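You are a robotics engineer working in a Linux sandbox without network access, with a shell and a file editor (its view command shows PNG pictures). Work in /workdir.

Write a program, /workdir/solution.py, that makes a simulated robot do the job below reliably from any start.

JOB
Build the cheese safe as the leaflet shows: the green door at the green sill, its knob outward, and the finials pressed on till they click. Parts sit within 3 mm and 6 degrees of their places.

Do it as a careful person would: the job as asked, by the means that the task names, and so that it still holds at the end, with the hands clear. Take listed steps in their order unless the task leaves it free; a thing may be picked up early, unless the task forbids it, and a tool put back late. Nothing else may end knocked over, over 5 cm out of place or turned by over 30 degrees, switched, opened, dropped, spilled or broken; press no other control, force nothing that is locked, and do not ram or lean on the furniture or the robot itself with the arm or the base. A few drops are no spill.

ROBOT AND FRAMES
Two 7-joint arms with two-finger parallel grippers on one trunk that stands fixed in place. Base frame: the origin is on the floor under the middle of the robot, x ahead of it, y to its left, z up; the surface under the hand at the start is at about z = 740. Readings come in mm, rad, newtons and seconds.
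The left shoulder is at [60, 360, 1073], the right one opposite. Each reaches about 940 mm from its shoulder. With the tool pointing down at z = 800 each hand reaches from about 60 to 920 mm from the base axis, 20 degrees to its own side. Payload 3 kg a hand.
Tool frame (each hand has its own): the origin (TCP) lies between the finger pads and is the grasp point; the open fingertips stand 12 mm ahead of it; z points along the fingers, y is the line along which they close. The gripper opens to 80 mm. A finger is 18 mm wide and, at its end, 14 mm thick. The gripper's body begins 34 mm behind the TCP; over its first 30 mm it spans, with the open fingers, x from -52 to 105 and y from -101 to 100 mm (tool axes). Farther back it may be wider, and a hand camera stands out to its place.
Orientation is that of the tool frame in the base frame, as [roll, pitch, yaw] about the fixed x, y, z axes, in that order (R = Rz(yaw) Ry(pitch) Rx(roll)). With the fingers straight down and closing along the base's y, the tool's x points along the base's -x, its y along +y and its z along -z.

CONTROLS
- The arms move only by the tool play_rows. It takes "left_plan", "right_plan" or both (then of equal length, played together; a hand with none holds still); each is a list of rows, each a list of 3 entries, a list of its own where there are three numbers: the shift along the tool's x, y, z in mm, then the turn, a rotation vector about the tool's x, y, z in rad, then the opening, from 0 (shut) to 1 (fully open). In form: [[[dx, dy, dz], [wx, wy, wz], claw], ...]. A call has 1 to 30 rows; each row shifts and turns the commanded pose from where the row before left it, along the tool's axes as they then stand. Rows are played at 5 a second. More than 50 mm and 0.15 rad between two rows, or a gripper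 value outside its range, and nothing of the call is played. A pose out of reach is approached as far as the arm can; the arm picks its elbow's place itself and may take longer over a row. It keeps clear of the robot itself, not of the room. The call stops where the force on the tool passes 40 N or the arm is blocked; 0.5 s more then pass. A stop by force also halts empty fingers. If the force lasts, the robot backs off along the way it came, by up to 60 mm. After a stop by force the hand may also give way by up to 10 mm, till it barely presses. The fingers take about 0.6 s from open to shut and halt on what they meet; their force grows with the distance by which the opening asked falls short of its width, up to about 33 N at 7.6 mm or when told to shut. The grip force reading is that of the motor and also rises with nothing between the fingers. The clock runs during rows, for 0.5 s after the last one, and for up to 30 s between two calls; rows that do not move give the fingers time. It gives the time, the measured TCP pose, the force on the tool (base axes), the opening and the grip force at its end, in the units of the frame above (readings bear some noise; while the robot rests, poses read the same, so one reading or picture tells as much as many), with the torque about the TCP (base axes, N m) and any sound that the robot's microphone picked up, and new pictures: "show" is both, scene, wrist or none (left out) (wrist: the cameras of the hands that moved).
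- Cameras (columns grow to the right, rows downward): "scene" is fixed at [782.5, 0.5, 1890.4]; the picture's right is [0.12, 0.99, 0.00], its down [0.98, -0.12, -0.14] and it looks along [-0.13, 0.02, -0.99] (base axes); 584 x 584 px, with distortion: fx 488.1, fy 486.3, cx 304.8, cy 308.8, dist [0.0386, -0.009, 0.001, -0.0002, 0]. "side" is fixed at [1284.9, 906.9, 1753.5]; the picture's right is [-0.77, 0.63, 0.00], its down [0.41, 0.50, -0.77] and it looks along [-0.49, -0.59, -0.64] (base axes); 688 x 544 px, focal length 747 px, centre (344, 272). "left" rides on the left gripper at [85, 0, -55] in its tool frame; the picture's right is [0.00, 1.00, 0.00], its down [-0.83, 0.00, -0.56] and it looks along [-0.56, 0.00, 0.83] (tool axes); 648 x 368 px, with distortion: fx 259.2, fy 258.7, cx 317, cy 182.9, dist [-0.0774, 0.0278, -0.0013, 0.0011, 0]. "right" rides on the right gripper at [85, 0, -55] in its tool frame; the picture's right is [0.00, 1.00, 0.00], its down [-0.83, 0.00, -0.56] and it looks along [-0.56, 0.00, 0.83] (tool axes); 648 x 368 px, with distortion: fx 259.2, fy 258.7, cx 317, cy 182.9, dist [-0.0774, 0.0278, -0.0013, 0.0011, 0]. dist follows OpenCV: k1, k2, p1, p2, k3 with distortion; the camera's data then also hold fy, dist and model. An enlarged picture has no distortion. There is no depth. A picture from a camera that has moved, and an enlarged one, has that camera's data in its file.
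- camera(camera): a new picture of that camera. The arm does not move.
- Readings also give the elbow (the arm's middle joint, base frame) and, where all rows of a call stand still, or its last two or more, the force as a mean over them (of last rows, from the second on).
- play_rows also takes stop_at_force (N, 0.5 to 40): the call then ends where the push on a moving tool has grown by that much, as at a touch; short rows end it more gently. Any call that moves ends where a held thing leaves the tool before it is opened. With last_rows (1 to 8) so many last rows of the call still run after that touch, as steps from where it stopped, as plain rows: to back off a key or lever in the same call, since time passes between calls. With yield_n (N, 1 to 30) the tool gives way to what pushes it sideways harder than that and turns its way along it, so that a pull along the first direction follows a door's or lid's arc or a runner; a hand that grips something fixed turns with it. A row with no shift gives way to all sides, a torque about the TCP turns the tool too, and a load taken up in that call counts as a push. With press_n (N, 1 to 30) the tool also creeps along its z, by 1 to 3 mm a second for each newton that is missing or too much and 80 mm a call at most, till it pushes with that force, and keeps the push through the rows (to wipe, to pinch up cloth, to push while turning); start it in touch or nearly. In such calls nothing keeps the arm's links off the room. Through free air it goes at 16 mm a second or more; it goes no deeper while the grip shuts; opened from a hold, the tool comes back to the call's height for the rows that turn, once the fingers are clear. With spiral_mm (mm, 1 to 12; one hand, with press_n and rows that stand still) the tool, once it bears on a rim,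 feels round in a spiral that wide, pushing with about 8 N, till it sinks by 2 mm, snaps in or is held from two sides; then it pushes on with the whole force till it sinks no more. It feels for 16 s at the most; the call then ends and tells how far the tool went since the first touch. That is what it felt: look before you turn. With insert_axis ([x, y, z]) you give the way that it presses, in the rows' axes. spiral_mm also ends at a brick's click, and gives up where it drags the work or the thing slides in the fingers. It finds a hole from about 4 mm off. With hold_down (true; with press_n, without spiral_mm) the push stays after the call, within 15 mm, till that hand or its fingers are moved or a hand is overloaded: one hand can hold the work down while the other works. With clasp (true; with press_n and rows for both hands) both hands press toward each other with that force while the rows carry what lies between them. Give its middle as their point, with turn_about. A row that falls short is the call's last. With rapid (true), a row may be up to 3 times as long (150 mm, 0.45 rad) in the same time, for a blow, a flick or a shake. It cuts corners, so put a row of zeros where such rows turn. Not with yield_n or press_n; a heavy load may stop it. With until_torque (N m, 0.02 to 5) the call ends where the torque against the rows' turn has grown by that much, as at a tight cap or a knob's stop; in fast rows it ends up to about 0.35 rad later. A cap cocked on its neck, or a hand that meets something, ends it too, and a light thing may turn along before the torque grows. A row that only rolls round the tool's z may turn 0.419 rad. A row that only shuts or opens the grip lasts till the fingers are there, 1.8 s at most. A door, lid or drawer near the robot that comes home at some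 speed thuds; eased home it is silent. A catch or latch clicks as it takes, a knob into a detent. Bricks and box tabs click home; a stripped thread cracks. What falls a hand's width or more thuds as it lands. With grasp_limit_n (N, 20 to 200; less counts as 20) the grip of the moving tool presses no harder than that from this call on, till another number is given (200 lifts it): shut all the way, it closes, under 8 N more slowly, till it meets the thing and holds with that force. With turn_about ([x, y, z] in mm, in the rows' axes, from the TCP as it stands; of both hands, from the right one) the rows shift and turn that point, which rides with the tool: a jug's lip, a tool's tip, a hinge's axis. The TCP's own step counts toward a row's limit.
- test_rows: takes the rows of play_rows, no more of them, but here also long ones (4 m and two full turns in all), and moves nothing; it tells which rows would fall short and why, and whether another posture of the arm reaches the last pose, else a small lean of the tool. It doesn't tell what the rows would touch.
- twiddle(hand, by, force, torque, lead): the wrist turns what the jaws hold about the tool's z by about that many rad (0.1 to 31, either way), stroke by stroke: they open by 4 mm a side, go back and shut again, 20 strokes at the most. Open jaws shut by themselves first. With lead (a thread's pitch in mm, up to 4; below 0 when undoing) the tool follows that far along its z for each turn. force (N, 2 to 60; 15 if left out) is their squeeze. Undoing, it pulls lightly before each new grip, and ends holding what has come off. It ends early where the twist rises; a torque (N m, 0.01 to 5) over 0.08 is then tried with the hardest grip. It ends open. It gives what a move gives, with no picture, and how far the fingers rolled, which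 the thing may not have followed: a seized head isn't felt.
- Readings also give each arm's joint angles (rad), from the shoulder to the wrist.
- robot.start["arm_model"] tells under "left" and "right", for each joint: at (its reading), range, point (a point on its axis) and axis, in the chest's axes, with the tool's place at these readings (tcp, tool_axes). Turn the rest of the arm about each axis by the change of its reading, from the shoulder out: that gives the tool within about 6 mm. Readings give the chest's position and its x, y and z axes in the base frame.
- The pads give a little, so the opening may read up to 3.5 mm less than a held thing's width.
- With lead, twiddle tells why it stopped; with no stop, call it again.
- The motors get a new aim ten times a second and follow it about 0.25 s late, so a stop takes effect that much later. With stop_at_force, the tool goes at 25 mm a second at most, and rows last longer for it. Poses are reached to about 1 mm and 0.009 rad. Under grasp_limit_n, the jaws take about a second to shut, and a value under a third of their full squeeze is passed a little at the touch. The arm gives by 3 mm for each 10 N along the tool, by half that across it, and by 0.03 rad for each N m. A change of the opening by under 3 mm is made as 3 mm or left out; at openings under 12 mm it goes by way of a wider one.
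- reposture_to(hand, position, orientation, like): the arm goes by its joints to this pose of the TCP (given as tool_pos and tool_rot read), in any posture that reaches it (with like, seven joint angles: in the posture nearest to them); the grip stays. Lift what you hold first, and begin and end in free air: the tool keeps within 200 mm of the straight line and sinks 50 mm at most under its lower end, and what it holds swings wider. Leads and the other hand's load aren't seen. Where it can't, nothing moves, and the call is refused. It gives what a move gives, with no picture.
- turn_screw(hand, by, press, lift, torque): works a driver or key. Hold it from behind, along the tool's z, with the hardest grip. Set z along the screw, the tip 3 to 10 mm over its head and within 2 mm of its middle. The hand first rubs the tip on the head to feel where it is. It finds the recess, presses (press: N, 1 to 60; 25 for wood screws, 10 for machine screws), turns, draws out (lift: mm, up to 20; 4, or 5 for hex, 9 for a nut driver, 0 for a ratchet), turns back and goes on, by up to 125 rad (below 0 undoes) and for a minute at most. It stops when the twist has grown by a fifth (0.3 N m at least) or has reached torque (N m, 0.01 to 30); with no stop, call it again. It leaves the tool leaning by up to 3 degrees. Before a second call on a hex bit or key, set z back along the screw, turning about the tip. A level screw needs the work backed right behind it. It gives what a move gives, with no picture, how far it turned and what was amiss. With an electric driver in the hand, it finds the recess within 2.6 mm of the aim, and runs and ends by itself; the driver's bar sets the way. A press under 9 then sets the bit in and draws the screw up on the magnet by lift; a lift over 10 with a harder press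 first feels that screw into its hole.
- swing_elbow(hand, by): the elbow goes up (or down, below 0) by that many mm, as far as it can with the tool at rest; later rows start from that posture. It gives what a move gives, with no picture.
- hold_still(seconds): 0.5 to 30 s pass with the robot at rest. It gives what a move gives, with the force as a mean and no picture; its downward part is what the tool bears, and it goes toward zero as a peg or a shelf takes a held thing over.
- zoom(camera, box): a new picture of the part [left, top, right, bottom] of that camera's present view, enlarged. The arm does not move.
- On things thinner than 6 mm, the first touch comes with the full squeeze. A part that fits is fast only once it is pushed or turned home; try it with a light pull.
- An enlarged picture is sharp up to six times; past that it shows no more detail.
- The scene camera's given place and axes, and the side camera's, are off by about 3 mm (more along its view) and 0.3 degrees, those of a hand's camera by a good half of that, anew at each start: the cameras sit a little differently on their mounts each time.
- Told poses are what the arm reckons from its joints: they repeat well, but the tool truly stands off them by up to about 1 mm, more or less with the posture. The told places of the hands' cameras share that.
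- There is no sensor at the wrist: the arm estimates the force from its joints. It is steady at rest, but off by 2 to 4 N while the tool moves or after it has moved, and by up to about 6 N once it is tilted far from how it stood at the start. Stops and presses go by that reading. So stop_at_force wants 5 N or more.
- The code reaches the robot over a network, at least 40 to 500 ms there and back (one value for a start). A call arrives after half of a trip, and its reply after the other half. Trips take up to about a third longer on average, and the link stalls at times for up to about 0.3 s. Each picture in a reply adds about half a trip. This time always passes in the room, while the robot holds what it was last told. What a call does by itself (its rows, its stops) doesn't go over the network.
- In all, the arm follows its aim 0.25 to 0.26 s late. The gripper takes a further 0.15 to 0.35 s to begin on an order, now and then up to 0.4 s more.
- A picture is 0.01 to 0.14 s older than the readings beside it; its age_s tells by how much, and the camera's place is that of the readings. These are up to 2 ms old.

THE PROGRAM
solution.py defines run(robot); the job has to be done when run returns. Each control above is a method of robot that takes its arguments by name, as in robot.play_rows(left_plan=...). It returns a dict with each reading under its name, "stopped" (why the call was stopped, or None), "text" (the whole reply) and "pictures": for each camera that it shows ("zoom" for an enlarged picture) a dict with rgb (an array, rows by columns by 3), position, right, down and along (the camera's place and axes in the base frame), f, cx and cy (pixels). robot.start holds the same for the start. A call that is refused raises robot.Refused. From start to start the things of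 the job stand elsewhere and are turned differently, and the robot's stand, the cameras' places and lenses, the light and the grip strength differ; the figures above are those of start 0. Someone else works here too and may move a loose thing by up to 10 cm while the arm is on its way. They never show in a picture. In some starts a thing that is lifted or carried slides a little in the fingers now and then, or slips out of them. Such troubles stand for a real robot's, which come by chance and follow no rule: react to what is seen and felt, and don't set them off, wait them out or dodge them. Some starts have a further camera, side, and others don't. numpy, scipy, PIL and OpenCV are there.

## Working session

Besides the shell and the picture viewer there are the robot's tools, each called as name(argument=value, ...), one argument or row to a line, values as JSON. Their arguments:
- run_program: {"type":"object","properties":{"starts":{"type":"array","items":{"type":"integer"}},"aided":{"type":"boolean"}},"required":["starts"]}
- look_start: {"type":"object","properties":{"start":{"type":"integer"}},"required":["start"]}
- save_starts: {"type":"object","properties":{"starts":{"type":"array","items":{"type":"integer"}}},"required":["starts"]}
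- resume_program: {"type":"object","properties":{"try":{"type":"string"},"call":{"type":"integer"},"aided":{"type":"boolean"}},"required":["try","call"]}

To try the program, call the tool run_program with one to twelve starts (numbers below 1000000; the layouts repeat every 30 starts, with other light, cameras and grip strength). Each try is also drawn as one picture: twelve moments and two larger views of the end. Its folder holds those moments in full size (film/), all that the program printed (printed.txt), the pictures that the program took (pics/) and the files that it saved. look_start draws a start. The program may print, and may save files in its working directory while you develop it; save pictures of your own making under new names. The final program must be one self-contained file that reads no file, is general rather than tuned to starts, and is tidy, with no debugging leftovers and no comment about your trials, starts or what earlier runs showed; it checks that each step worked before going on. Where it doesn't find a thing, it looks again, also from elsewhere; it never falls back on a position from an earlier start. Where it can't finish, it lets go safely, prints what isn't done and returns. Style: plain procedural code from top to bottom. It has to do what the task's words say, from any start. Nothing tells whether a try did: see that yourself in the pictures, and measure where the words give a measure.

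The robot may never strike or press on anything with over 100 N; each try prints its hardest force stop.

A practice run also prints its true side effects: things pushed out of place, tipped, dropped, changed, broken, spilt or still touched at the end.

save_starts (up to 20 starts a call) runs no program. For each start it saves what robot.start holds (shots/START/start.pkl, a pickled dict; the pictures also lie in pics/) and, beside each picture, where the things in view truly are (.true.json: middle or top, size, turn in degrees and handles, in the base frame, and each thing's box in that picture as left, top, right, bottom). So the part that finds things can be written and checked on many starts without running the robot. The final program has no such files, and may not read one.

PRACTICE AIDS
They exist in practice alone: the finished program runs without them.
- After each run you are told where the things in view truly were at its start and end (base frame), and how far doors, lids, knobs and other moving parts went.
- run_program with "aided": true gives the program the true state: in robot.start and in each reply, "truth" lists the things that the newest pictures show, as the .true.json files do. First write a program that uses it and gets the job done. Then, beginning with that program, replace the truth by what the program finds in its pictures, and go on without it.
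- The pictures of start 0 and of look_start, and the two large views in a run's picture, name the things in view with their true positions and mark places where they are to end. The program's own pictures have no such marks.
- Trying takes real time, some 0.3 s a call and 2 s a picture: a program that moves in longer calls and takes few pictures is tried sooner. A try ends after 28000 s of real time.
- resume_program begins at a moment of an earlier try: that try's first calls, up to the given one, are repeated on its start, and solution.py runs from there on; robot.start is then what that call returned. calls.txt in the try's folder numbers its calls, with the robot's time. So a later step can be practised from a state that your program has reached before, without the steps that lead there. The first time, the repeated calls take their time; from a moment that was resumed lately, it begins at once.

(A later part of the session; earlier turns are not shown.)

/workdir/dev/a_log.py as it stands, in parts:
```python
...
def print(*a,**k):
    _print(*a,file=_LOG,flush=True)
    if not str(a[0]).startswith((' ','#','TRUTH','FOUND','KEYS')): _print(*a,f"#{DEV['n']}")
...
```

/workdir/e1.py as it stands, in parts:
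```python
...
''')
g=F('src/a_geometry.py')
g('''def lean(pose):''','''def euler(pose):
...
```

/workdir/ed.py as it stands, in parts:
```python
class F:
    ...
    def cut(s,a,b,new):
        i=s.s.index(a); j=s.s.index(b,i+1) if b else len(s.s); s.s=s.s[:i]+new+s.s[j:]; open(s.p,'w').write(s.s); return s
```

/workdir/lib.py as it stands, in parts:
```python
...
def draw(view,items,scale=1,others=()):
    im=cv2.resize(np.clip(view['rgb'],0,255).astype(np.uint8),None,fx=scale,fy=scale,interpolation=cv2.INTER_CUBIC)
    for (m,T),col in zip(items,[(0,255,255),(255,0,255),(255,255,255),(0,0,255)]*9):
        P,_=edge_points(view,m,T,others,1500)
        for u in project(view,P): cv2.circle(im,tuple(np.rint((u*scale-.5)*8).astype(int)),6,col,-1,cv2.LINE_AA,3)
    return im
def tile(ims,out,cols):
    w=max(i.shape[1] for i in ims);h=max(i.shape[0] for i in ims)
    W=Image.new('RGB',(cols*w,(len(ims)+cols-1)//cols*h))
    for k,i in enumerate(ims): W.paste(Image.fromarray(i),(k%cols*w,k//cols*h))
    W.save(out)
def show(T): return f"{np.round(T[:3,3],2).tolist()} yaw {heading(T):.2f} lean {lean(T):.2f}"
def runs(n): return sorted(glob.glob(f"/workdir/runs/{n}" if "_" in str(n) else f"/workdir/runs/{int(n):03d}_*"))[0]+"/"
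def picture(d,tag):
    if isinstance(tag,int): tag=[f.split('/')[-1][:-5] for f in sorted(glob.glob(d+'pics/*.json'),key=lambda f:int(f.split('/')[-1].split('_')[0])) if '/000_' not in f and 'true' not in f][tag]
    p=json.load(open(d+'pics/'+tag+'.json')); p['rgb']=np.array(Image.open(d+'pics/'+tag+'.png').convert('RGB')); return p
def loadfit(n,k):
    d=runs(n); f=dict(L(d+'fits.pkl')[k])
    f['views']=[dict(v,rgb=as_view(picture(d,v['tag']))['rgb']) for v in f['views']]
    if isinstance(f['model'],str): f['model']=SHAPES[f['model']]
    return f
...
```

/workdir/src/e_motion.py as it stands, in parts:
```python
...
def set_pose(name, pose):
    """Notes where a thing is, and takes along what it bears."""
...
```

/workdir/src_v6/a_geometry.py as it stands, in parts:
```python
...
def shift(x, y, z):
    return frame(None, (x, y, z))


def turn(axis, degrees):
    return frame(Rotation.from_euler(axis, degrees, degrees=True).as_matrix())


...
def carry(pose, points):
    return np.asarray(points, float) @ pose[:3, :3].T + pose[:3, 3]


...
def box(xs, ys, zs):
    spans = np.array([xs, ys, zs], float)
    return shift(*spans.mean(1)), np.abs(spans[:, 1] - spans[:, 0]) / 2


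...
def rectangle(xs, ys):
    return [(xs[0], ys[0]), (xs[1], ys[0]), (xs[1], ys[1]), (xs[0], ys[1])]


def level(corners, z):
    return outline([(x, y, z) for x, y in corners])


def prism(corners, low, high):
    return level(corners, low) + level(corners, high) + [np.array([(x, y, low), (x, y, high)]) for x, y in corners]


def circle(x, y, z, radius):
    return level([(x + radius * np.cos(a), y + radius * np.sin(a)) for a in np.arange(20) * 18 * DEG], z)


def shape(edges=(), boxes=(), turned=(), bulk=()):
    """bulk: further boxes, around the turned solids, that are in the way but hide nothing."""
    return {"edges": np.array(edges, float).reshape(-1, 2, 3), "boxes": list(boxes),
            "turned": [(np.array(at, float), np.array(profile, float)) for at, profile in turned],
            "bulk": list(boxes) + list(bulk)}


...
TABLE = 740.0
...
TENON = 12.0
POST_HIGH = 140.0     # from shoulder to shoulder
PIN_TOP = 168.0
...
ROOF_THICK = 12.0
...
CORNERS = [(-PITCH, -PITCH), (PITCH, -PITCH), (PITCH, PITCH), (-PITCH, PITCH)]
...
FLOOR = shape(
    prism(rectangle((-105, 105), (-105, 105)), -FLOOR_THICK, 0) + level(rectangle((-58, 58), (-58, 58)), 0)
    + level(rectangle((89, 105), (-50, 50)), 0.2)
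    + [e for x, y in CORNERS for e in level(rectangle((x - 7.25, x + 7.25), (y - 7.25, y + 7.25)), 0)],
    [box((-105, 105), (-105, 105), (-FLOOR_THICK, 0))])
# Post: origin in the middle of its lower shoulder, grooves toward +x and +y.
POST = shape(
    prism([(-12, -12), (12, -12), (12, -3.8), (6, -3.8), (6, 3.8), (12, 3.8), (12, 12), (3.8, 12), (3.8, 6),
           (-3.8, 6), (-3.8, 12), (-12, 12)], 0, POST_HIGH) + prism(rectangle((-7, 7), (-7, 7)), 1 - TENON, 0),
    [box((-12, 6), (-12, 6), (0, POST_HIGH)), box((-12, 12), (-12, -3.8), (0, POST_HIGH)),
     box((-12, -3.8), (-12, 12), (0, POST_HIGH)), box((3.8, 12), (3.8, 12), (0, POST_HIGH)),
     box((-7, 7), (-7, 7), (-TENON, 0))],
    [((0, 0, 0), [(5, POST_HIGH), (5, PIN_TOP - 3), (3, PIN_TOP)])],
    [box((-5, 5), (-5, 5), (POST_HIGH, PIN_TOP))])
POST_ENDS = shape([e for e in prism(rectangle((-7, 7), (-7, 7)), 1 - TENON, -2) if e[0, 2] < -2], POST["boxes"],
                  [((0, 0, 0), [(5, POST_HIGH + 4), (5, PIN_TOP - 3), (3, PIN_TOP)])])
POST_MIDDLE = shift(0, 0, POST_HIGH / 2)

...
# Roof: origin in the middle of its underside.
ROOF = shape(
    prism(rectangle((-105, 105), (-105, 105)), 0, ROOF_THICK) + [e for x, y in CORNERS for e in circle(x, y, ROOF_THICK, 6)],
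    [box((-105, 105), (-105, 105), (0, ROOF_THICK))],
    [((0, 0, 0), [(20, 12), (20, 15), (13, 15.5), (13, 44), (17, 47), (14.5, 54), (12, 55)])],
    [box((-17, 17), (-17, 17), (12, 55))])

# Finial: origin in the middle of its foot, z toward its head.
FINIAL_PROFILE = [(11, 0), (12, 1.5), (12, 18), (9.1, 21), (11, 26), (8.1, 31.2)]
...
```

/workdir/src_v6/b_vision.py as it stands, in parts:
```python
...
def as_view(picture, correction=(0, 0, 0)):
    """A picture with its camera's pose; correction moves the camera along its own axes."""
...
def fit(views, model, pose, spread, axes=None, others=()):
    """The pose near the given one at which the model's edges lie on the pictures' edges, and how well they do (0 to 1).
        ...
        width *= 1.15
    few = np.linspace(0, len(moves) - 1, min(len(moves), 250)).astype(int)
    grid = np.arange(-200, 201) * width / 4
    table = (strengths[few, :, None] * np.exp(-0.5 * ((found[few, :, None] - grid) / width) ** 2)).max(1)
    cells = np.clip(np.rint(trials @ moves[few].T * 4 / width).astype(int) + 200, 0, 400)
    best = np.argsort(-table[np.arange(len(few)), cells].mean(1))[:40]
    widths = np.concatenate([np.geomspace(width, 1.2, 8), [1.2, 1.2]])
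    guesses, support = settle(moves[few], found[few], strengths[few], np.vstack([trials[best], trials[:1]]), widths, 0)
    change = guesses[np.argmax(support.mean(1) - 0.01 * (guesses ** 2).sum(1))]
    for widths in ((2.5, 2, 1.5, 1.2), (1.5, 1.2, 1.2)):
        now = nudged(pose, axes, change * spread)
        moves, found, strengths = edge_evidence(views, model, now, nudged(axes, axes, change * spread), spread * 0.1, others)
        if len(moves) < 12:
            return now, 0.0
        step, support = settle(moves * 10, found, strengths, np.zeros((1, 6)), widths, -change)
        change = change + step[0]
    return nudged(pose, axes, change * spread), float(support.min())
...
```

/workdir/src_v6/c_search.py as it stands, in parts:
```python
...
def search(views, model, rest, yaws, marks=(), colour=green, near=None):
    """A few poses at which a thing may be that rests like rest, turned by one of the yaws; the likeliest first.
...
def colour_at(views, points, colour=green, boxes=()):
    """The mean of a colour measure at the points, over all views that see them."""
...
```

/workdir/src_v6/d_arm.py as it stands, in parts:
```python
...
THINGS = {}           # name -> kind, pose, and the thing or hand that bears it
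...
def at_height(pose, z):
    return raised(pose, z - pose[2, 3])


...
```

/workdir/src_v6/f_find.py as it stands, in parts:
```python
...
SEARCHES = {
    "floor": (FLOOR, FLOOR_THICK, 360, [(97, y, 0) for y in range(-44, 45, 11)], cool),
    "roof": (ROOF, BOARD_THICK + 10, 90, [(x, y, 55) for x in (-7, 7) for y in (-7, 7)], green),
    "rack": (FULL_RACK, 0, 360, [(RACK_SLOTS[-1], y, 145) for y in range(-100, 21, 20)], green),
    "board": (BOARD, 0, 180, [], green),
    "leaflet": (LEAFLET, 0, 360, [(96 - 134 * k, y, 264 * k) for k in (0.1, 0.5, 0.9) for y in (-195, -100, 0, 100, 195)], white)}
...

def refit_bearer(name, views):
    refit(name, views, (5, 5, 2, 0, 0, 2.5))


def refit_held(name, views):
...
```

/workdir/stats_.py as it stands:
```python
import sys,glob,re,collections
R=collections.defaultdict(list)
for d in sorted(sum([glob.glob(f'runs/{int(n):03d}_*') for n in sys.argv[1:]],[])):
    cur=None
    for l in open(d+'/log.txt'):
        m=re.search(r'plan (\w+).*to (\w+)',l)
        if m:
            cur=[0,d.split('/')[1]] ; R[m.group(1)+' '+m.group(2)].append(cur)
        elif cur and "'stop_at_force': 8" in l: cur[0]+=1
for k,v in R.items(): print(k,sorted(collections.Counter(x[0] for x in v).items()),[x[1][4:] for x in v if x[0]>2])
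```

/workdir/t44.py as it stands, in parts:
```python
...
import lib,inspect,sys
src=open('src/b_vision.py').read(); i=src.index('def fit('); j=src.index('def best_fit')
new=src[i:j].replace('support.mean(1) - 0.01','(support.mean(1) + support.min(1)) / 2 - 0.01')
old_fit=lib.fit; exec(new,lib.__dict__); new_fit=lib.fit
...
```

```bash
cd /workdir && cat > e2.py <<'EOF'
from ed import F
a=F('src/a_geometry.py')
a('''level(rectangle((-58, 58), (-58, 58)), 0)
    + level(rectangle((89, 105), (-50, 50)), 0.2)
    + [e for x, y in CORNERS for e in level(rectangle((x - 7.25, x + 7.25), (y - 7.25, y + 7.25)), 0)],''','''level(rectangle((-58, 58), (-58, 58)), 1.2)
    + level(rectangle((89.5, 105), (-50, 50)), 0.2)
    + [e for x, y in CORNERS for e in level(rectangle((x - 7.1, x + 7.1), (y - 7.1, y + 7.1)), 0)],''')
a.cut('POST = shape(','POST_MIDDLE','''POST = shape(
    prism([(-12, -12), (12, -12), (12, -3.6), (6.3, -3.6), (6.3, 3.6), (12, 3.6), (12, 12), (3.6, 12), (3.6, 6.3),
           (-3.6, 6.3), (-3.6, 12), (-12, 12)], 0, POST_HIGH) + prism(rectangle((-7, 7), (-7, 7)), 1 - TENON, 0),
    [box((-12, 6.3), (-12, 6.3), (0, POST_HIGH)), box((-12, 12), (-12, -3.6), (0, POST_HIGH)),
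     box((-12, -3.6), (-12, 12), (0, POST_HIGH)), box((3.6, 12), (3.6, 12), (0, POST_HIGH)),
     box((-7, 7), (-7, 7), (-TENON, 0))],
    [((0, 0, 0), [(5, POST_HIGH), (5, PIN_TOP - 2), (3, PIN_TOP)])],
    [box((-5, 5), (-5, 5), (POST_HIGH, PIN_TOP))])
POST_ENDS = shape([e for e in prism(rectangle((-7, 7), (-7, 7)), 1 - TENON, -2) if e[0, 2] < -2], POST["boxes"],
                  [((0, 0, 0), [(5, POST_HIGH + 4), (5, PIN_TOP - 2), (3, PIN_TOP)])])
''')
a.cut('ROOF = shape(','# Finial','''ROOF = shape(
    prism(rectangle((-104.6, 104.6), (-104.6, 104.6)), 0, ROOF_THICK) + [e for x, y in CORNERS for e in circle(x, y, ROOF_THICK, 6)],
    [box((-104.6, 104.6), (-104.6, 104.6), (0, ROOF_THICK))],
    [((0, 0, 0), [(20, 12), (20, 15.5), (12.8, 16), (12.8, 44.5), (17, 47.5), (14, 54.8)])],
    [box((-17, 17), (-17, 17), (12, 55))])

''')
b=F('src/b_vision.py')
b('support.mean(1) - 0.01','(support.mean(1) + support.min(1)) / 2 - 0.01')
f=F('src/f_find.py')
f('''def refit_bearer(name, views):
''','''def refit_bearer(name, views):
    """Puts right where the floor or the rack stands on the table."""
    set_pose(name, at_height(THINGS[name]["pose"], TABLE + SEARCHES[name][1]))
''')
EOF
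python e2.py && ./build.sh a c
```

```text
2065 solution.py
```

run_program(
  starts=[7,8,9,10,11,12,13,14],
  aided=true,
)

```text
start 7: the program ran to its end; ended at 837 s after 413 calls; force stops 0; side effects: none; picture: runs/032_start7/film.png
truly, at the start (base frame, mm): cheese safe floor middle [580.0, -104.0, 752.0], turned -4.0 degrees; grooved post middle [675.0, -295.0, 844.0], turned 90.0 degrees; grooved post middle [605.0, -295.0, 844.0], turned 180.0 degrees; grooved post middle [535.0, -295.0, 844.0], turned 90.0 degrees; grooved post middle [465.0, -295.0, 844.0], turned 0.0 degrees; gauze door middle [681.0, -435.0, 821.0], turned 90.0 degrees; gauze panel middle [605.0, -435.0, 821.0], turned 90.0 degrees; gauze panel middle [535.0, -435.0, 821.0], turned 90.0 degrees; gauze panel middle [465.0, -435.0, 821.0], turned 90.0 degrees; cheese safe roof middle [540.0, 155.0, 789.0], turned 90.0 degrees; wooden finial middle [688.0, 65.0, 768.0], turned 90.0 degrees; wooden finial middle [670.0, 115.0, 764.0], turned -28.0 degrees; wooden finial middle [688.0, 185.0, 768.0], turned 90.0 degrees; wooden finial middle [688.0, 245.0, 768.0], turned 90.0 degrees; checked napkin middle [352.0, -534.0, 765.0], its own corners [[330.0, -532.0, 752.0], [331.0, -419.0, 744.0], [350.0, -647.0, 772.0], [317.0, -595.0, 740.0]], 19% lying open; red tea towel middle [238.0, -771.0, 686.0], its own corners [[97.0, -777.0, 538.0], [366.0, -784.0, 529.0], [376.0, -760.0, 603.0], [101.0, -761.0, 596.0]], 6% lying open
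truly, at the end (base frame, mm): cheese safe floor middle [580.0, -104.0, 752.0], turned -4.0 degrees; grooved post middle [655.0, -189.0, 842.0], turned 86.0 degrees; grooved post middle [505.0, -20.0, 842.0], turned -92.0 degrees; grooved post middle [665.0, -29.0, 842.0], turned 176.0 degrees; grooved post middle [495.0, -179.0, 842.0], turned -4.0 degrees; gauze door middle [574.0, -190.0, 833.0], turned -4.0 degrees; gauze panel middle [585.0, -24.0, 833.0], turned 177.0 degrees; gauze panel middle [501.0, -100.0, 833.0], turned 86.0 degrees; gauze panel middle [660.0, -108.0, 833.0], turned 86.0 degrees; cheese safe roof middle [581.0, -104.0, 932.0], turned 86.0 degrees; wooden finial middle [665.0, -29.0, 933.0], turned 87.0 degrees; wooden finial middle [655.0, -189.0, 933.0], turned -43.0 degrees; wooden finial middle [505.0, -20.0, 933.0], turned 87.0 degrees; wooden finial middle [495.0, -179.0, 933.0], turned 87.0 degrees; checked napkin middle [352.0, -534.0, 765.0], its own corners [[330.0, -532.0, 752.0], [331.0, -419.0, 744.0], [350.0, -647.0, 772.0], [317.0, -595.0, 740.0]], 19% lying open
Taking stock again: the finial 1 is not where it was #333
The cheese safe is built. #413
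calls 413 sim 836.4 real 995 #413

start 8: the program ran to its end; ended at 759 s after 376 calls; force stops 0; side effects: none; picture: runs/032_start8/film.png
truly, at the start (base frame, mm): cheese safe floor middle [701.0, 41.0, 752.0], turned -180.0 degrees; grooved post middle [725.0, -145.0, 844.0], turned 90.0 degrees; grooved post middle [655.0, -145.0, 844.0], turned 180.0 degrees; grooved post middle [585.0, -145.0, 844.0], turned 90.0 degrees; grooved post middle [515.0, -145.0, 844.0], turned 0.0 degrees; gauze door middle [731.0, -285.0, 821.0], turned 90.0 degrees; gauze panel middle [655.0, -285.0, 821.0], turned 90.0 degrees; gauze panel middle [585.0, -285.0, 821.0], turned 90.0 degrees; gauze panel middle [515.0, -285.0, 821.0], turned 90.0 degrees; cheese safe roof middle [590.0, 305.0, 789.0], turned 90.0 degrees; wooden finial middle [738.0, 215.0, 768.0], turned 90.0 degrees; wooden finial middle [738.0, 275.0, 768.0], turned 90.0 degrees; wooden finial middle [738.0, 335.0, 768.0], turned 90.0 degrees; wooden finial middle [738.0, 395.0, 768.0], turned 90.0 degrees; panel board middle [620.0, -245.0, 754.0], turned 90.0 degrees; roof board middle [620.0, 305.0, 751.0], turned 90.0 degrees
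truly, at the end (base frame, mm): cheese safe floor middle [605.0, 30.0, 752.0], turned 177.0 degrees; grooved post middle [529.0, 114.0, 842.0], turned -93.0 degrees; grooved post middle [680.0, -55.0, 842.0], turned 87.0 degrees; grooved post middle [689.0, 105.0, 842.0], turned 177.0 degrees; grooved post middle [520.0, -45.0, 842.0], turned -3.0 degrees; gauze door middle [609.0, 116.0, 833.0], turned 177.0 degrees; gauze panel middle [685.0, 25.0, 833.0], turned 87.0 degrees; gauze panel middle [600.0, -50.0, 833.0], turned 176.0 degrees; gauze panel middle [524.0, 35.0, 833.0], turned 87.0 degrees; cheese safe roof middle [605.0, 29.0, 932.0], turned 87.0 degrees; wooden finial middle [689.0, 105.0, 933.0], turned 86.0 degrees; wooden finial middle [680.0, -55.0, 933.0], turned 86.0 degrees; wooden finial middle [529.0, 114.0, 933.0], turned 87.0 degrees; wooden finial middle [520.0, -45.0, 933.0], turned 86.0 degrees; copper jam pan middle [420.0, -860.0, 905.0], turned 90.0 degrees; leaflet middle [352.0, 343.0, 873.0], turned 91.0 degrees
The cheese safe is built. #376
calls 376 sim 758.8 real 928 #376

start 9: the program ran to its end; ended at 709 s after 356 calls; force stops 0; side effects: none; picture: runs/032_start9/film.png
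truly, at the start (base frame, mm): cheese safe floor middle [629.0, -66.0, 752.0], turned -179.0 degrees; grooved post middle [775.0, -245.0, 844.0], turned 90.0 degrees; grooved post middle [705.0, -245.0, 844.0], turned 180.0 degrees; grooved post middle [635.0, -245.0, 844.0], turned 90.0 degrees; grooved post middle [565.0, -245.0, 844.0], turned 0.0 degrees; gauze door middle [781.0, -385.0, 821.0], turned 90.0 degrees; gauze panel middle [705.0, -385.0, 821.0], turned 90.0 degrees; gauze panel middle [635.0, -385.0, 821.0], turned 90.0 degrees; gauze panel middle [565.0, -385.0, 821.0], turned 90.0 degrees; cheese safe roof middle [640.0, 205.0, 789.0], turned 90.0 degrees; wooden finial middle [788.0, 115.0, 768.0], turned 90.0 degrees; wooden finial middle [788.0, 175.0, 768.0], turned 90.0 degrees; wooden finial middle [800.0, 218.0, 764.0], turned -99.0 degrees; wooden finial middle [788.0, 295.0, 768.0], turned 90.0 degrees; checked napkin middle [452.0, -484.0, 765.0], its own corners [[430.0, -482.0, 752.0], [431.0, -369.0, 744.0], [450.0, -597.0, 772.0], [417.0, -545.0, 740.0]], 19% lying open; leaflet middle [402.0, 265.0, 873.0], turned 90.0 degrees
truly, at the end (base frame, mm): cheese safe floor middle [630.0, -65.0, 752.0], turned -179.0 degrees; grooved post middle [548.0, 13.0, 842.0], turned -89.0 degrees; grooved post middle [712.0, -142.0, 842.0], turned 91.0 degrees; grooved post middle [708.0, 17.0, 842.0], turned -178.0 degrees; grooved post middle [552.0, -147.0, 842.0], turned 2.0 degrees; gauze door middle [628.0, 21.0, 833.0], turned -179.0 degrees; gauze panel middle [550.0, -66.0, 833.0], turned 91.0 degrees; gauze panel middle [632.0, -145.0, 833.0], turned 2.0 degrees; gauze panel middle [710.0, -62.0, 833.0], turned 91.0 degrees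; cheese safe roof middle [630.0, -65.0, 932.0], turned 91.0 degrees; wooden finial middle [708.0, 17.0, 933.0], turned 92.0 degrees; wooden finial middle [552.0, -147.0, 933.0], turned 91.0 degrees; wooden finial middle [712.0, -142.0, 933.0], turned 111.0 degrees; wooden finial middle [548.0, 13.0, 933.0], turned 92.0 degrees; checked napkin middle [452.0, -484.0, 765.0], its own corners [[430.0, -482.0, 752.0], [431.0, -369.0, 744.0], [450.0, -597.0, 772.0], [417.0, -545.0, 740.0]], 19% lying open; copper jam pan middle [470.0, -960.0, 905.0], turned 90.0 degrees
The cheese safe is built. #356
calls 356 sim 708.6 real 855 #356

start 10: the program ran to its end; ended at 836 s after 434 calls; force stops 0; side effects: none; picture: runs/032_start10/film.png
truly, at the start (base frame, mm): cheese safe floor middle [602.0, 22.0, 752.0], turned -92.0 degrees; grooved post middle [725.0, -145.0, 844.0], turned 90.0 degrees; grooved post middle [655.0, -145.0, 844.0], turned 180.0 degrees; grooved post middle [585.0, -145.0, 844.0], turned 90.0 degrees; grooved post middle [515.0, -145.0, 844.0], turned 0.0 degrees; gauze door middle [731.0, -285.0, 821.0], turned 90.0 degrees; gauze panel middle [655.0, -285.0, 821.0], turned 90.0 degrees; gauze panel middle [585.0, -285.0, 821.0], turned 90.0 degrees; gauze panel middle [515.0, -285.0, 821.0], turned 90.0 degrees; cheese safe roof middle [598.0, 314.0, 789.0], turned 90.0 degrees; wooden finial middle [746.0, 224.0, 768.0], turned 90.0 degrees; wooden finial middle [746.0, 284.0, 768.0], turned 90.0 degrees; wooden finial middle [746.0, 344.0, 768.0], turned 90.0 degrees; wooden finial middle [746.0, 404.0, 768.0], turned 90.0 degrees; panel board middle [620.0, -245.0, 754.0], turned 90.0 degrees; leaflet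 middle [354.0, 363.0, 873.0], turned 88.0 degrees
truly, at the end (base frame, mm): cheese safe floor middle [602.0, 22.0, 752.0], turned -92.0 degrees; grooved post middle [525.0, 105.0, 842.0], turned -91.0 degrees; grooved post middle [679.0, -61.0, 842.0], turned 88.0 degrees; grooved post middle [685.0, 99.0, 842.0], turned 178.0 degrees; grooved post middle [519.0, -55.0, 842.0], turned -3.0 degrees; gauze door middle [517.0, 24.0, 833.0], turned -92.0 degrees; gauze panel middle [599.0, -58.0, 833.0], turned 178.0 degrees; gauze panel middle [682.0, 19.0, 833.0], turned 88.0 degrees; gauze panel middle [605.0, 102.0, 833.0], turned 178.0 degrees; cheese safe roof middle [603.0, 22.0, 932.0], turned 88.0 degrees; wooden finial middle [685.0, 99.0, 933.0], turned 88.0 degrees; wooden finial middle [525.0, 105.0, 933.0], turned 88.0 degrees; wooden finial middle [519.0, -55.0, 933.0], turned 87.0 degrees; wooden finial middle [679.0, -60.0, 933.0], turned 88.0 degrees; copper jam pan middle [420.0, -860.0, 905.0], turned 90.0 degrees; leaflet middle [354.0, 363.0, 873.0], turned 88.0 degrees
Taking stock again: the post 4 slipped out of the fingers #59
Taking stock again: the floor is not where it was #276
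The cheese safe is built. #434
calls 434 sim 835.7 real 998 #434

start 11: the program ran to its end; ended at 836 s after 411 calls; force stops 0; side effects: none; picture: runs/032_start11/film.png
truly, at the start (base frame, mm): cheese safe floor middle [622.0, 29.0, 752.0], turned 176.0 degrees; grooved post middle [675.0, -145.0, 844.0], turned 90.0 degrees; grooved post middle [605.0, -145.0, 844.0], turned 180.0 degrees; grooved post middle [535.0, -145.0, 844.0], turned 90.0 degrees; grooved post middle [465.0, -145.0, 844.0], turned 0.0 degrees; gauze door middle [681.0, -285.0, 821.0], turned 90.0 degrees; gauze panel middle [605.0, -285.0, 821.0], turned 90.0 degrees; gauze panel middle [535.0, -285.0, 821.0], turned 90.0 degrees; gauze panel middle [465.0, -285.0, 821.0], turned 90.0 degrees; cheese safe roof middle [541.0, 319.0, 789.0], turned 88.0 degrees; wooden finial middle [685.0, 223.0, 768.0], turned 88.0 degrees; wooden finial middle [687.0, 283.0, 768.0], turned 88.0 degrees; wooden finial middle [687.0, 360.0, 764.0], turned -144.0 degrees; wooden finial middle [692.0, 403.0, 768.0], turned 88.0 degrees; panel board middle [570.0, -245.0, 754.0], turned 90.0 degrees; roof board middle [571.0, 318.0, 751.0], turned 88.0 degrees
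truly, at the end (base frame, mm): cheese safe floor middle [622.0, 29.0, 752.0], turned 176.0 degrees; grooved post middle [696.0, -56.0, 842.0], turned 86.0 degrees; grooved post middle [548.0, 115.0, 842.0], turned -94.0 degrees; grooved post middle [537.0, -45.0, 842.0], turned -4.0 degrees; grooved post middle [708.0, 103.0, 842.0], turned 176.0 degrees; gauze door middle [628.0, 115.0, 833.0], turned 176.0 degrees; gauze panel middle [616.0, -51.0, 833.0], turned 176.0 degrees; gauze panel middle [542.0, 35.0, 833.0], turned 86.0 degrees; gauze panel middle [702.0, 24.0, 833.0], turned 86.0 degrees; cheese safe roof middle [622.0, 28.0, 932.0], turned 86.0 degrees; wooden finial middle [708.0, 103.0, 933.0], turned 83.0 degrees; wooden finial middle [548.0, 115.0, 933.0], turned 83.0 degrees; wooden finial middle [696.0, -56.0, 933.0], turned 97.0 degrees; wooden finial middle [537.0, -45.0, 933.0], turned 83.0 degrees; copper jam pan middle [370.0, -860.0, 905.0], turned 90.0 degrees; leaflet middle [300.0, 365.0, 873.0], turned 90.0 degrees
SLID door #239 s0.42 d[-0.3, 0.7, 0.5] r[-0.0, -4.2, 0.0] #239
The cheese safe is built. #411
calls 411 sim 835.6 real 1026 #411

start 12: the program ran to its end; ended at 793 s after 380 calls; force stops 0; side effects: none; picture: runs/032_start12/film.png
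truly, at the start (base frame, mm): cheese safe floor middle [557.0, -118.0, 752.0], turned 82.0 degrees; grooved post middle [675.0, -295.0, 844.0], turned 90.0 degrees; grooved post middle [605.0, -295.0, 844.0], turned 180.0 degrees; grooved post middle [535.0, -295.0, 844.0], turned 90.0 degrees; grooved post middle [465.0, -295.0, 844.0], turned 0.0 degrees; gauze door middle [681.0, -435.0, 821.0], turned 90.0 degrees; gauze panel middle [605.0, -435.0, 821.0], turned 90.0 degrees; gauze panel middle [535.0, -435.0, 821.0], turned 90.0 degrees; gauze panel middle [465.0, -435.0, 821.0], turned 90.0 degrees; cheese safe roof middle [536.0, 145.0, 789.0], turned 92.0 degrees; wooden finial middle [687.0, 60.0, 768.0], turned 92.0 degrees; wooden finial middle [685.0, 120.0, 768.0], turned 92.0 degrees; wooden finial middle [683.0, 180.0, 768.0], turned 92.0 degrees; wooden finial middle [672.0, 252.0, 764.0], turned -162.0 degrees; checked napkin middle [352.0, -534.0, 765.0], its own corners [[330.0, -532.0, 752.0], [331.0, -419.0, 744.0], [350.0, -647.0, 772.0], [317.0, -595.0, 740.0]], 19% lying open; leaflet middle [300.0, 215.0, 873.0], turned 90.0 degrees
truly, at the end (base frame, mm): cheese safe floor middle [557.0, -118.0, 752.0], turned 82.0 degrees; grooved post middle [647.0, -50.0, 842.0], turned 172.0 degrees; grooved post middle [624.0, -209.0, 842.0], turned 82.0 degrees; grooved post middle [488.0, -28.0, 842.0], turned -98.0 degrees; grooved post middle [466.0, -187.0, 842.0], turned -9.0 degrees; gauze door middle [641.0, -131.0, 833.0], turned 82.0 degrees; gauze panel middle [567.0, -39.0, 833.0], turned 172.0 degrees; gauze panel middle [545.0, -198.0, 833.0], turned 172.0 degrees; gauze panel middle [477.0, -107.0, 833.0], turned 82.0 degrees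; cheese safe roof middle [556.0, -119.0, 932.0], turned 82.0 degrees; wooden finial middle [466.0, -187.0, 933.0], turned 84.0 degrees; wooden finial middle [488.0, -28.0, 933.0], turned 84.0 degrees; wooden finial middle [647.0, -50.0, 933.0], turned 83.0 degrees; wooden finial middle [624.0, -209.0, 933.0], turned 88.0 degrees; checked napkin middle [352.0, -534.0, 765.0], its own corners [[330.0, -532.0, 752.0], [331.0, -419.0, 744.0], [350.0, -647.0, 772.0], [317.0, -595.0, 740.0]], 19% lying open
The cheese safe is built. #380
calls 380 sim 792.4 real 956 #380

start 13: the program ran to its end; ended at 1052 s after 586 calls; force stops 0; side effects: none; picture: runs/032_start13/film.png
truly, at the start (base frame, mm): cheese safe floor middle [675.0, -110.0, 752.0], turned 102.0 degrees; grooved post middle [675.0, -295.0, 844.0], turned 90.0 degrees; grooved post middle [605.0, -295.0, 844.0], turned 180.0 degrees; grooved post middle [535.0, -295.0, 844.0], turned 90.0 degrees; grooved post middle [465.0, -295.0, 844.0], turned 0.0 degrees; gauze door middle [681.0, -435.0, 821.0], turned 90.0 degrees; gauze panel middle [605.0, -435.0, 821.0], turned 90.0 degrees; gauze panel middle [535.0, -435.0, 821.0], turned 90.0 degrees; gauze panel middle [465.0, -435.0, 821.0], turned 90.0 degrees; cheese safe roof middle [540.0, 155.0, 789.0], turned 90.0 degrees; wooden finial middle [688.0, 65.0, 768.0], turned 90.0 degrees; wooden finial middle [688.0, 125.0, 768.0], turned 90.0 degrees; wooden finial middle [689.0, 217.0, 764.0], turned -145.0 degrees; wooden finial middle [686.0, 262.0, 764.0], turned -105.0 degrees; panel board middle [570.0, -395.0, 754.0], turned 90.0 degrees; roof board middle [570.0, 155.0, 751.0], turned 90.0 degrees
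truly, at the end (base frame, mm): cheese safe floor middle [604.0, -118.0, 752.0], turned 93.0 degrees; grooved post middle [688.0, -194.0, 842.0], turned 93.0 degrees; grooved post middle [680.0, -35.0, 842.0], turned -177.0 degrees; grooved post middle [528.0, -202.0, 842.0], turned 2.0 degrees; grooved post middle [520.0, -42.0, 842.0], turned -87.0 degrees; gauze door middle [690.0, -114.0, 833.0], turned 93.0 degrees; gauze panel middle [600.0, -38.0, 833.0], turned 2.0 degrees; gauze panel middle [608.0, -199.0, 833.0], turned 3.0 degrees; gauze panel middle [525.0, -122.0, 833.0], turned 93.0 degrees; cheese safe roof middle [605.0, -118.0, 932.0], turned 93.0 degrees; wooden finial middle [528.0, -202.0, 933.0], turned 85.0 degrees; wooden finial middle [680.0, -35.0, 933.0], turned 93.0 degrees; wooden finial middle [688.0, -194.0, 933.0], turned 112.0 degrees; wooden finial middle [520.0, -41.0, 933.0], turned 112.0 degrees; checked napkin middle [352.0, -534.0, 765.0], its own corners [[330.0, -532.0, 752.0], [331.0, -419.0, 744.0], [350.0, -647.0, 772.0], [317.0, -595.0, 740.0]], 19% lying open
Taking stock again: the post 4 slipped out of the fingers #119
Taking stock again: the finial 1 is not where it was #396
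The cheese safe is built. #586
calls 586 sim 1052.0 real 1221 #586

start 14: the program ran to its end; ended at 768 s after 406 calls; force stops 0; side effects: none; picture: runs/032_start14/film.png
truly, at the start (base frame, mm): cheese safe floor middle [581.0, 33.0, 752.0], turned 101.0 degrees; grooved post middle [675.0, -145.0, 844.0], turned 90.0 degrees; grooved post middle [605.0, -145.0, 844.0], turned 180.0 degrees; grooved post middle [535.0, -145.0, 844.0], turned 90.0 degrees; grooved post middle [465.0, -145.0, 844.0], turned 0.0 degrees; gauze door middle [681.0, -285.0, 821.0], turned 90.0 degrees; gauze panel middle [605.0, -285.0, 821.0], turned 90.0 degrees; gauze panel middle [535.0, -285.0, 821.0], turned 90.0 degrees; gauze panel middle [465.0, -285.0, 821.0], turned 90.0 degrees; cheese safe roof middle [540.0, 305.0, 789.0], turned 90.0 degrees; wooden finial middle [699.0, 192.0, 764.0], turned 23.0 degrees; wooden finial middle [688.0, 275.0, 768.0], turned 90.0 degrees; wooden finial middle [688.0, 335.0, 768.0], turned 90.0 degrees; wooden finial middle [688.0, 395.0, 768.0], turned 90.0 degrees; roof board middle [570.0, 305.0, 751.0], turned 90.0 degrees; panel board middle [570.0, -245.0, 754.0], turned 90.0 degrees
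truly, at the end (base frame, mm): cheese safe floor middle [581.0, 33.0, 752.0], turned 101.0 degrees; grooved post middle [675.0, -31.0, 842.0], turned 101.0 degrees; grooved post middle [645.0, 127.0, 842.0], turned -169.0 degrees; grooved post middle [518.0, -60.0, 842.0], turned 11.0 degrees; grooved post middle [488.0, 97.0, 842.0], turned -79.0 degrees; gauze door middle [666.0, 49.0, 833.0], turned 101.0 degrees; gauze panel middle [503.0, 19.0, 833.0], turned 101.0 degrees; gauze panel middle [597.0, -46.0, 833.0], turned 10.0 degrees; gauze panel middle [567.0, 113.0, 833.0], turned 11.0 degrees; cheese safe roof middle [581.0, 33.0, 932.0], turned 101.0 degrees; wooden finial middle [518.0, -60.0, 933.0], turned -143.0 degrees; wooden finial middle [488.0, 97.0, 933.0], turned 100.0 degrees; wooden finial middle [675.0, -31.0, 933.0], turned 100.0 degrees; wooden finial middle [645.0, 127.0, 933.0], turned 101.0 degrees; copper jam pan middle [370.0, -860.0, 905.0], turned 90.0 degrees; leaflet middle [302.0, 372.0, 873.0], turned 91.0 degrees
Taking stock again: the leaflet was not found #15
Taking stock again: the leaflet was not found #29
The cheese safe is built. #406
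calls 406 sim 767.5 real 928 #406
```

```bash
cd /workdir && python stats_.py 32; for s in 7 10 13; do echo == $s; grep -B7 -A3 "Taking stock again: the f" runs/032_start$s/log.txt | cut -c1-210; done; grep "find leaflet" runs/03[12]*/log.txt
```

```text
post set_in [(0, 2), (1, 29), (2, 2), (6, 1)] ['start11']
panel set_in [(1, 24)] []
door set_in [(1, 7), (2, 1)] []
roof set_in [(1, 8)] []
finial set_in [(0, 1), (1, 31), (2, 1)] []
finial set_down [(0, 1), (1, 7)] []
post pass_and_set_in [(1, 1)] []
== 7
    #319 l [505.2, -20.6, 934.3] F[-1.2, 0.5, 0.3] w22.8 {'stop_at_force': 8} | stopped in row 8 (left hand): TOUCH
    #324 l [505.6, -21.0, 933.3] F[-2.4, 3.7, 18.1] w22.8 {} | heard: snap
      true#326 roof [581, -104, 932] 86
    fit72 finial* [78] s0.78 d[0.8, -0.3, -1.1] r[0.1, -0.1, 0.0] -> [505.1, -19.9, 914.9] y26.3 l0.1
#331 t669 plan finial 1: left c5.9 to set_down [585.0, -18.0] h16 tilt 20/70 yaw 0/-94 q[0.2, 0.6, 0.2, 1.2, 0.0, 1.7, 0.4] w24
      true#333 finial [671, 168, 764] 136 t90
    fit73 finial [79] s0.03 d[0.5, -1.7, 0.2] r[0.0, 0.0, -0.1] -> [654.3, 107.9, 764.2] y177.1 l90.0
Taking stock again: the finial 1 is not where it was
    fit74 comb* [80, 81, 82, 83, 84, 85] s0.38 d[-0.1, 0.7, 0.3] r[0.0, -0.0, 0.1] -> [579.7, -105.0, 764.2] y-93.6 l0.0
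    fit75 rack* [80, 81, 82, 83, 84, 85] s0.42 d[-0.5, 0.6, -0.3] r[-0.0, -0.0, -0.0] -> [569.0, -394.5, 739.7] y0.2 l0.0
    fit76 board* [80, 81, 82, 83, 84, 85] s0.43 d[-0.3, 0.5, -1.4] r[-0.0, -0.0, 0.1] -> [568.5, 156.5, 738.6] y0.1 l0.0
== 10
    fit59 comb [70] s0.42 d[0.2, -0.2, -0.8] r[0.0, -0.0, 0.2] -> [602.6, 22.0, 763.2] y178.1 l0.0
    fit60 comb [71] s0.46 d[-1.9, 0.7, 1.3] r[-0.0, 0.0, -0.0] -> [604.5, 21.2, 764.5] y178.1 l0.0
    fit61 doorH [70, 71] s0.49 d[-2.4, -0.5, -0.7] r[-0.0, 0.2, -0.3] -> [521.9, 25.8, 956.5] y178.4 l0.2
    #266 r [521.8, -1.7, 875.6] F[-1.3, 0.8, 0.4] w2.0 {'stop_at_force': 8} | stopped in row 16 (right hand): TOUCH
    fit62 comb [73] s0.47 d[-2.0, 0.6, 1.7] r[-0.0, 0.0, -0.0] -> [604.6, 21.4, 764.9] y178.1 l0.0
    fit63 door* [72, 73] s0.48 d[-0.9, -0.4, -0.6] r[0.2, -0.1, -0.0] -> [523.5, 25.0, 762.6] y178.1 l0.2
    fit64 comb [74, 75] s0.27 d[-1.7, 1.5, -0.2] r[-0.0, -0.0, -0.3] -> [604.3, 20.4, 763.8] y177.8 l0.0
Taking stock again: the floor is not where it was
    fit65 comb* [76, 77, 78, 79, 80, 81] s0.30 d[0.1, -2.2, 0.8] r[-0.0, -0.0, -0.3] -> [602.6, 24.2, 764.8] y177.8 l0.0
    fit66 rack* [76, 77, 78, 79, 80, 81] s0.38 d[-1.1, -1.2, 0.2] r[0.0, -0.0, 0.6] -> [619.5, -244.4, 740.2] y0.0 l0.0
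    fit67 comb* [76, 77, 78, 79, 80, 81] s0.42 d[-0.1, 0.4, 1.5] r[-0.0, 0.0, -0.1] -> [629.3, 317.4, 741.5] y-0.0 l0.0
== 13
    fit80 roof* [93] s0.64 d[0.5, -0.3, -0.3] r[0.0, 0.0, 0.3] -> [604.2, -118.8, 904.1] y3.0 l0.1
    finial_in [94, 95] [687.0, 64.0, 767.0] ([687.7, 64.9, 770.1], [-0.01, 0.01, 1.0])
    finial_in [96, 97] [690.0, 123.0, 767.0] ([687.0, 125.0, 767.1], [-0.0, 0.04, 1.0])
    finial_in [98, 99] [690.0, 219.0, 767.0] ([685.2, 217.6, 763.7], [-0.45, -0.89, -0.0])
    finial_in [100, 101] [684.0, 264.0, 767.0] ([682.6, 261.2, 763.3], [0.24, -0.97, 0.0])
#394 t743 plan finial 1: left c2.1 to set_in [680.0, -35.0] h17 tilt 20/20 yaw -60/-57 q[0.2, 0.2, 0.2, 1.9, 0.2, 0.8, -0.8] w24
    fit81 finial [102] s0.07 d[-3.0, -2.1, -0.5] r[-0.0, 0.0, -0.0] -> [684.7, 62.7, 751.5] y-0.0 l0.0
Taking stock again: the finial 1 is not where it was
    fit82 comb* [103, 104, 105, 106, 107, 108] s0.35 d[0.5, -0.4, -1.0] r[-0.0, 0.0, 0.6] -> [604.2, -119.0, 763.4] y3.3 l0.0
    fit83 rack* [103, 104, 105, 106, 107, 108] s0.33 d[-0.0, -4.5, 3.4] r[-0.0, -0.0, -0.1] -> [570.1, -396.1, 743.4] y0.0 l0.0
    fit84 board* [103, 104, 105, 106, 107, 108] s0.43 d[0.0, 0.6, -0.9] r[-0.0, -0.0, 0.1] -> [568.7, 155.5, 739.1] y0.1 l0.0
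runs/031_start0/log.txt:    find leaflet (0.31, 0.71)
runs/031_start1/log.txt:    find leaflet (0.34, 0.75)
runs/031_start18/log.txt:    find leaflet (0.35, 0.63)
runs/031_start2/log.txt:    find leaflet (0.35, 0.6)
runs/031_start3/log.txt:    find leaflet (0.33, 0.62)
runs/031_start4/log.txt:    find leaflet (0.39, 0.72)
runs/031_start5/log.txt:    find leaflet (0.34, 0.6)
runs/031_start6/log.txt:    find leaflet (0.31, 0.83)
runs/032_start10/log.txt:    find leaflet (0.36, 0.85)
runs/032_start11/log.txt:    find leaflet (0.36, 0.71)
runs/032_start12/log.txt:    find leaflet (0.35, 0.75)
runs/032_start13/log.txt:    find leaflet (0.42, 0.62)
runs/032_start14/log.txt:    find leaflet None
runs/032_start14/log.txt:    find leaflet None
runs/032_start14/log.txt:    find leaflet None
runs/032_start7/log.txt:    find leaflet (0.43, 0.57)
runs/032_start8/log.txt:    find leaflet (0.34, 0.69)
runs/032_start9/log.txt:    find leaflet (0.37, 0.65)
```

```bash
cd /workdir && cat > t47.py <<'EOF'
from lib import *
import lib
f=loadfit('032_start10',64)
ims=[draw(v,[(f['model'],f['result'])],1.3,f['others']) for v in f['views']]
d=runs('032_start14'); views=[as_view(picture(d,k)) for k in range(2,8)]
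T=shift(302+0,372,740)@turn('z',1)
model, height, turns, marks, colour = SEARCHES['leaflet']
P,s=fit(views,model,T,(12,12,3,0,0,4)); print(show(P),s,colour_at(views,carry(P,marks),colour))
for g in search(views, model, shift(0, 0, TABLE + height), range(0, turns, 3), marks, colour, (np.array([540,305,762.]),400)):
    p,s=fit(views,model,g,(8,8,3,0,0,4)); print('  ',show(p),round(s,2),colour_at(views,carry(p,marks),colour))
ims+=[draw(views[k],[(model,P)],1.3 if k<4 else .85) for k in (0,1,4,5)]
tile(ims,'pics/a.png',2)
EOF
python t47.py; sed -n '/^def search/,/^def [a-z_]*(/p;/^def colour_at/,/^$/p' src/c_search.py
```

```text
[299.86, 373.14, 741.14] yaw 1.20 lean 0.00 0.3565153723304938 0.5759707497338117
   [494.61, 276.51, 739.5] yaw -90.13 lean 0.00 0.17 0.23654737292903744
   [299.14, 360.29, 739.65] yaw 1.30 lean 0.00 0.3 0.588490675061436
   [298.16, 377.02, 738.89] yaw 1.31 lean 0.00 0.27 0.587963613413148
   [473.37, 276.58, 739.49] yaw -90.12 lean 0.00 0.17 0.2025291372651923
def search(views, model, rest, yaws, marks=(), colour=green, near=None):
    """A few poses at which a thing may be that rests like rest, turned by one of the yaws; the likeliest first.
    marks are points on it that have the colour; near is a point and a radius."""
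    edges = carry(rest, model["edges"])
    edges = edges[np.abs(edges[:, 0, 2] - edges[:, 1, 2]) < 1]
    ways = edges[:, 1] - edges[:, 0]
    lengths = np.linalg.norm(ways, axis=1)
    places = np.linspace(0, lengths.sum(), 600, endpoint=False)
    which = np.searchsorted(np.cumsum(lengths), places, side="right")
    points = edges[which, 1] - unit(ways[which]) * (np.cumsum(lengths)[which] - places)[:, None]
    shown = np.flatnonzero(~hidden(9000 * UP, points + 2 * UP, [(pose, half + 1) for pose, half in placed(rest, model["boxes"])]))
    shown = shown[np.linspace(0, len(shown) - 1, 110).astype(int)]
    points, angles = points[shown], np.arctan2(ways[which[shown], 1], ways[which[shown], 0]) / DEG
    marks = carry(rest, np.reshape(marks, (-1, 3)))
    edge_planes = {z: np.pad(edge_maps(views, z), ((0, 0), (RIM, RIM), (RIM, RIM))) for z in set(np.rint(points[:, 2] / 2) * 2)}
    mark_planes = {z: np.pad(colour_map(views, z, colour), RIM) for z in set(marks[:, 2])}
    rows, columns = GRID.shape[:2]
    best, best_yaw = np.full((rows, columns), -np.inf), np.zeros((rows, columns))
    for yaw in yaws:
        layers = [edge_planes[np.rint(p[2] / 2) * 2][int(np.rint((a + yaw) / 15)) % 12] for p, a in zip(points, angles)]
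        layers += [mark_planes[p[2]] for p in marks]
        cells = np.rint(carry(turn("z", yaw), np.vstack([points, marks]))[:, :2] / CELL).astype(int) + RIM
        sums = np.zeros((2, rows, columns), np.float32)
        for k, (layer, (i, j)) in enumerate(zip(layers, cells)):
            sums[int(k >= len(points))] += layer[i:i + rows, j:j + columns]
        score = sums[0] / len(points) * (0.3 + sums[1] / len(marks) if len(marks) else 1)
        best_yaw[score > best] = yaw
        best = np.maximum(best, score)
    if near:
        best[np.linalg.norm(GRID - near[0][:2], axis=-1) > near[1]] = -np.inf
    return [shift(*GRID[cell], 0) @ turn("z", best_yaw[cell]) @ rest for cell in peaks_of(best, 4, 20)]


def colour_at(views, points, colour=green, boxes=()):
def colour_at(views, points, colour=green, boxes=()):
    """The mean of a colour measure at the points, over all views that see them."""
    values = [[]]
    for view in views:
        pixels = project(view, points)
        seen = inside(view, pixels) & ~hidden(view["pose"][:3, 3], points, list(boxes) + view.get("hiders", []))
        values.append(colour(sample(view["rgb"], pixels[None]))[0, seen])
    values = np.concatenate(values)
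    return values.mean() if len(values) else 0.0
```

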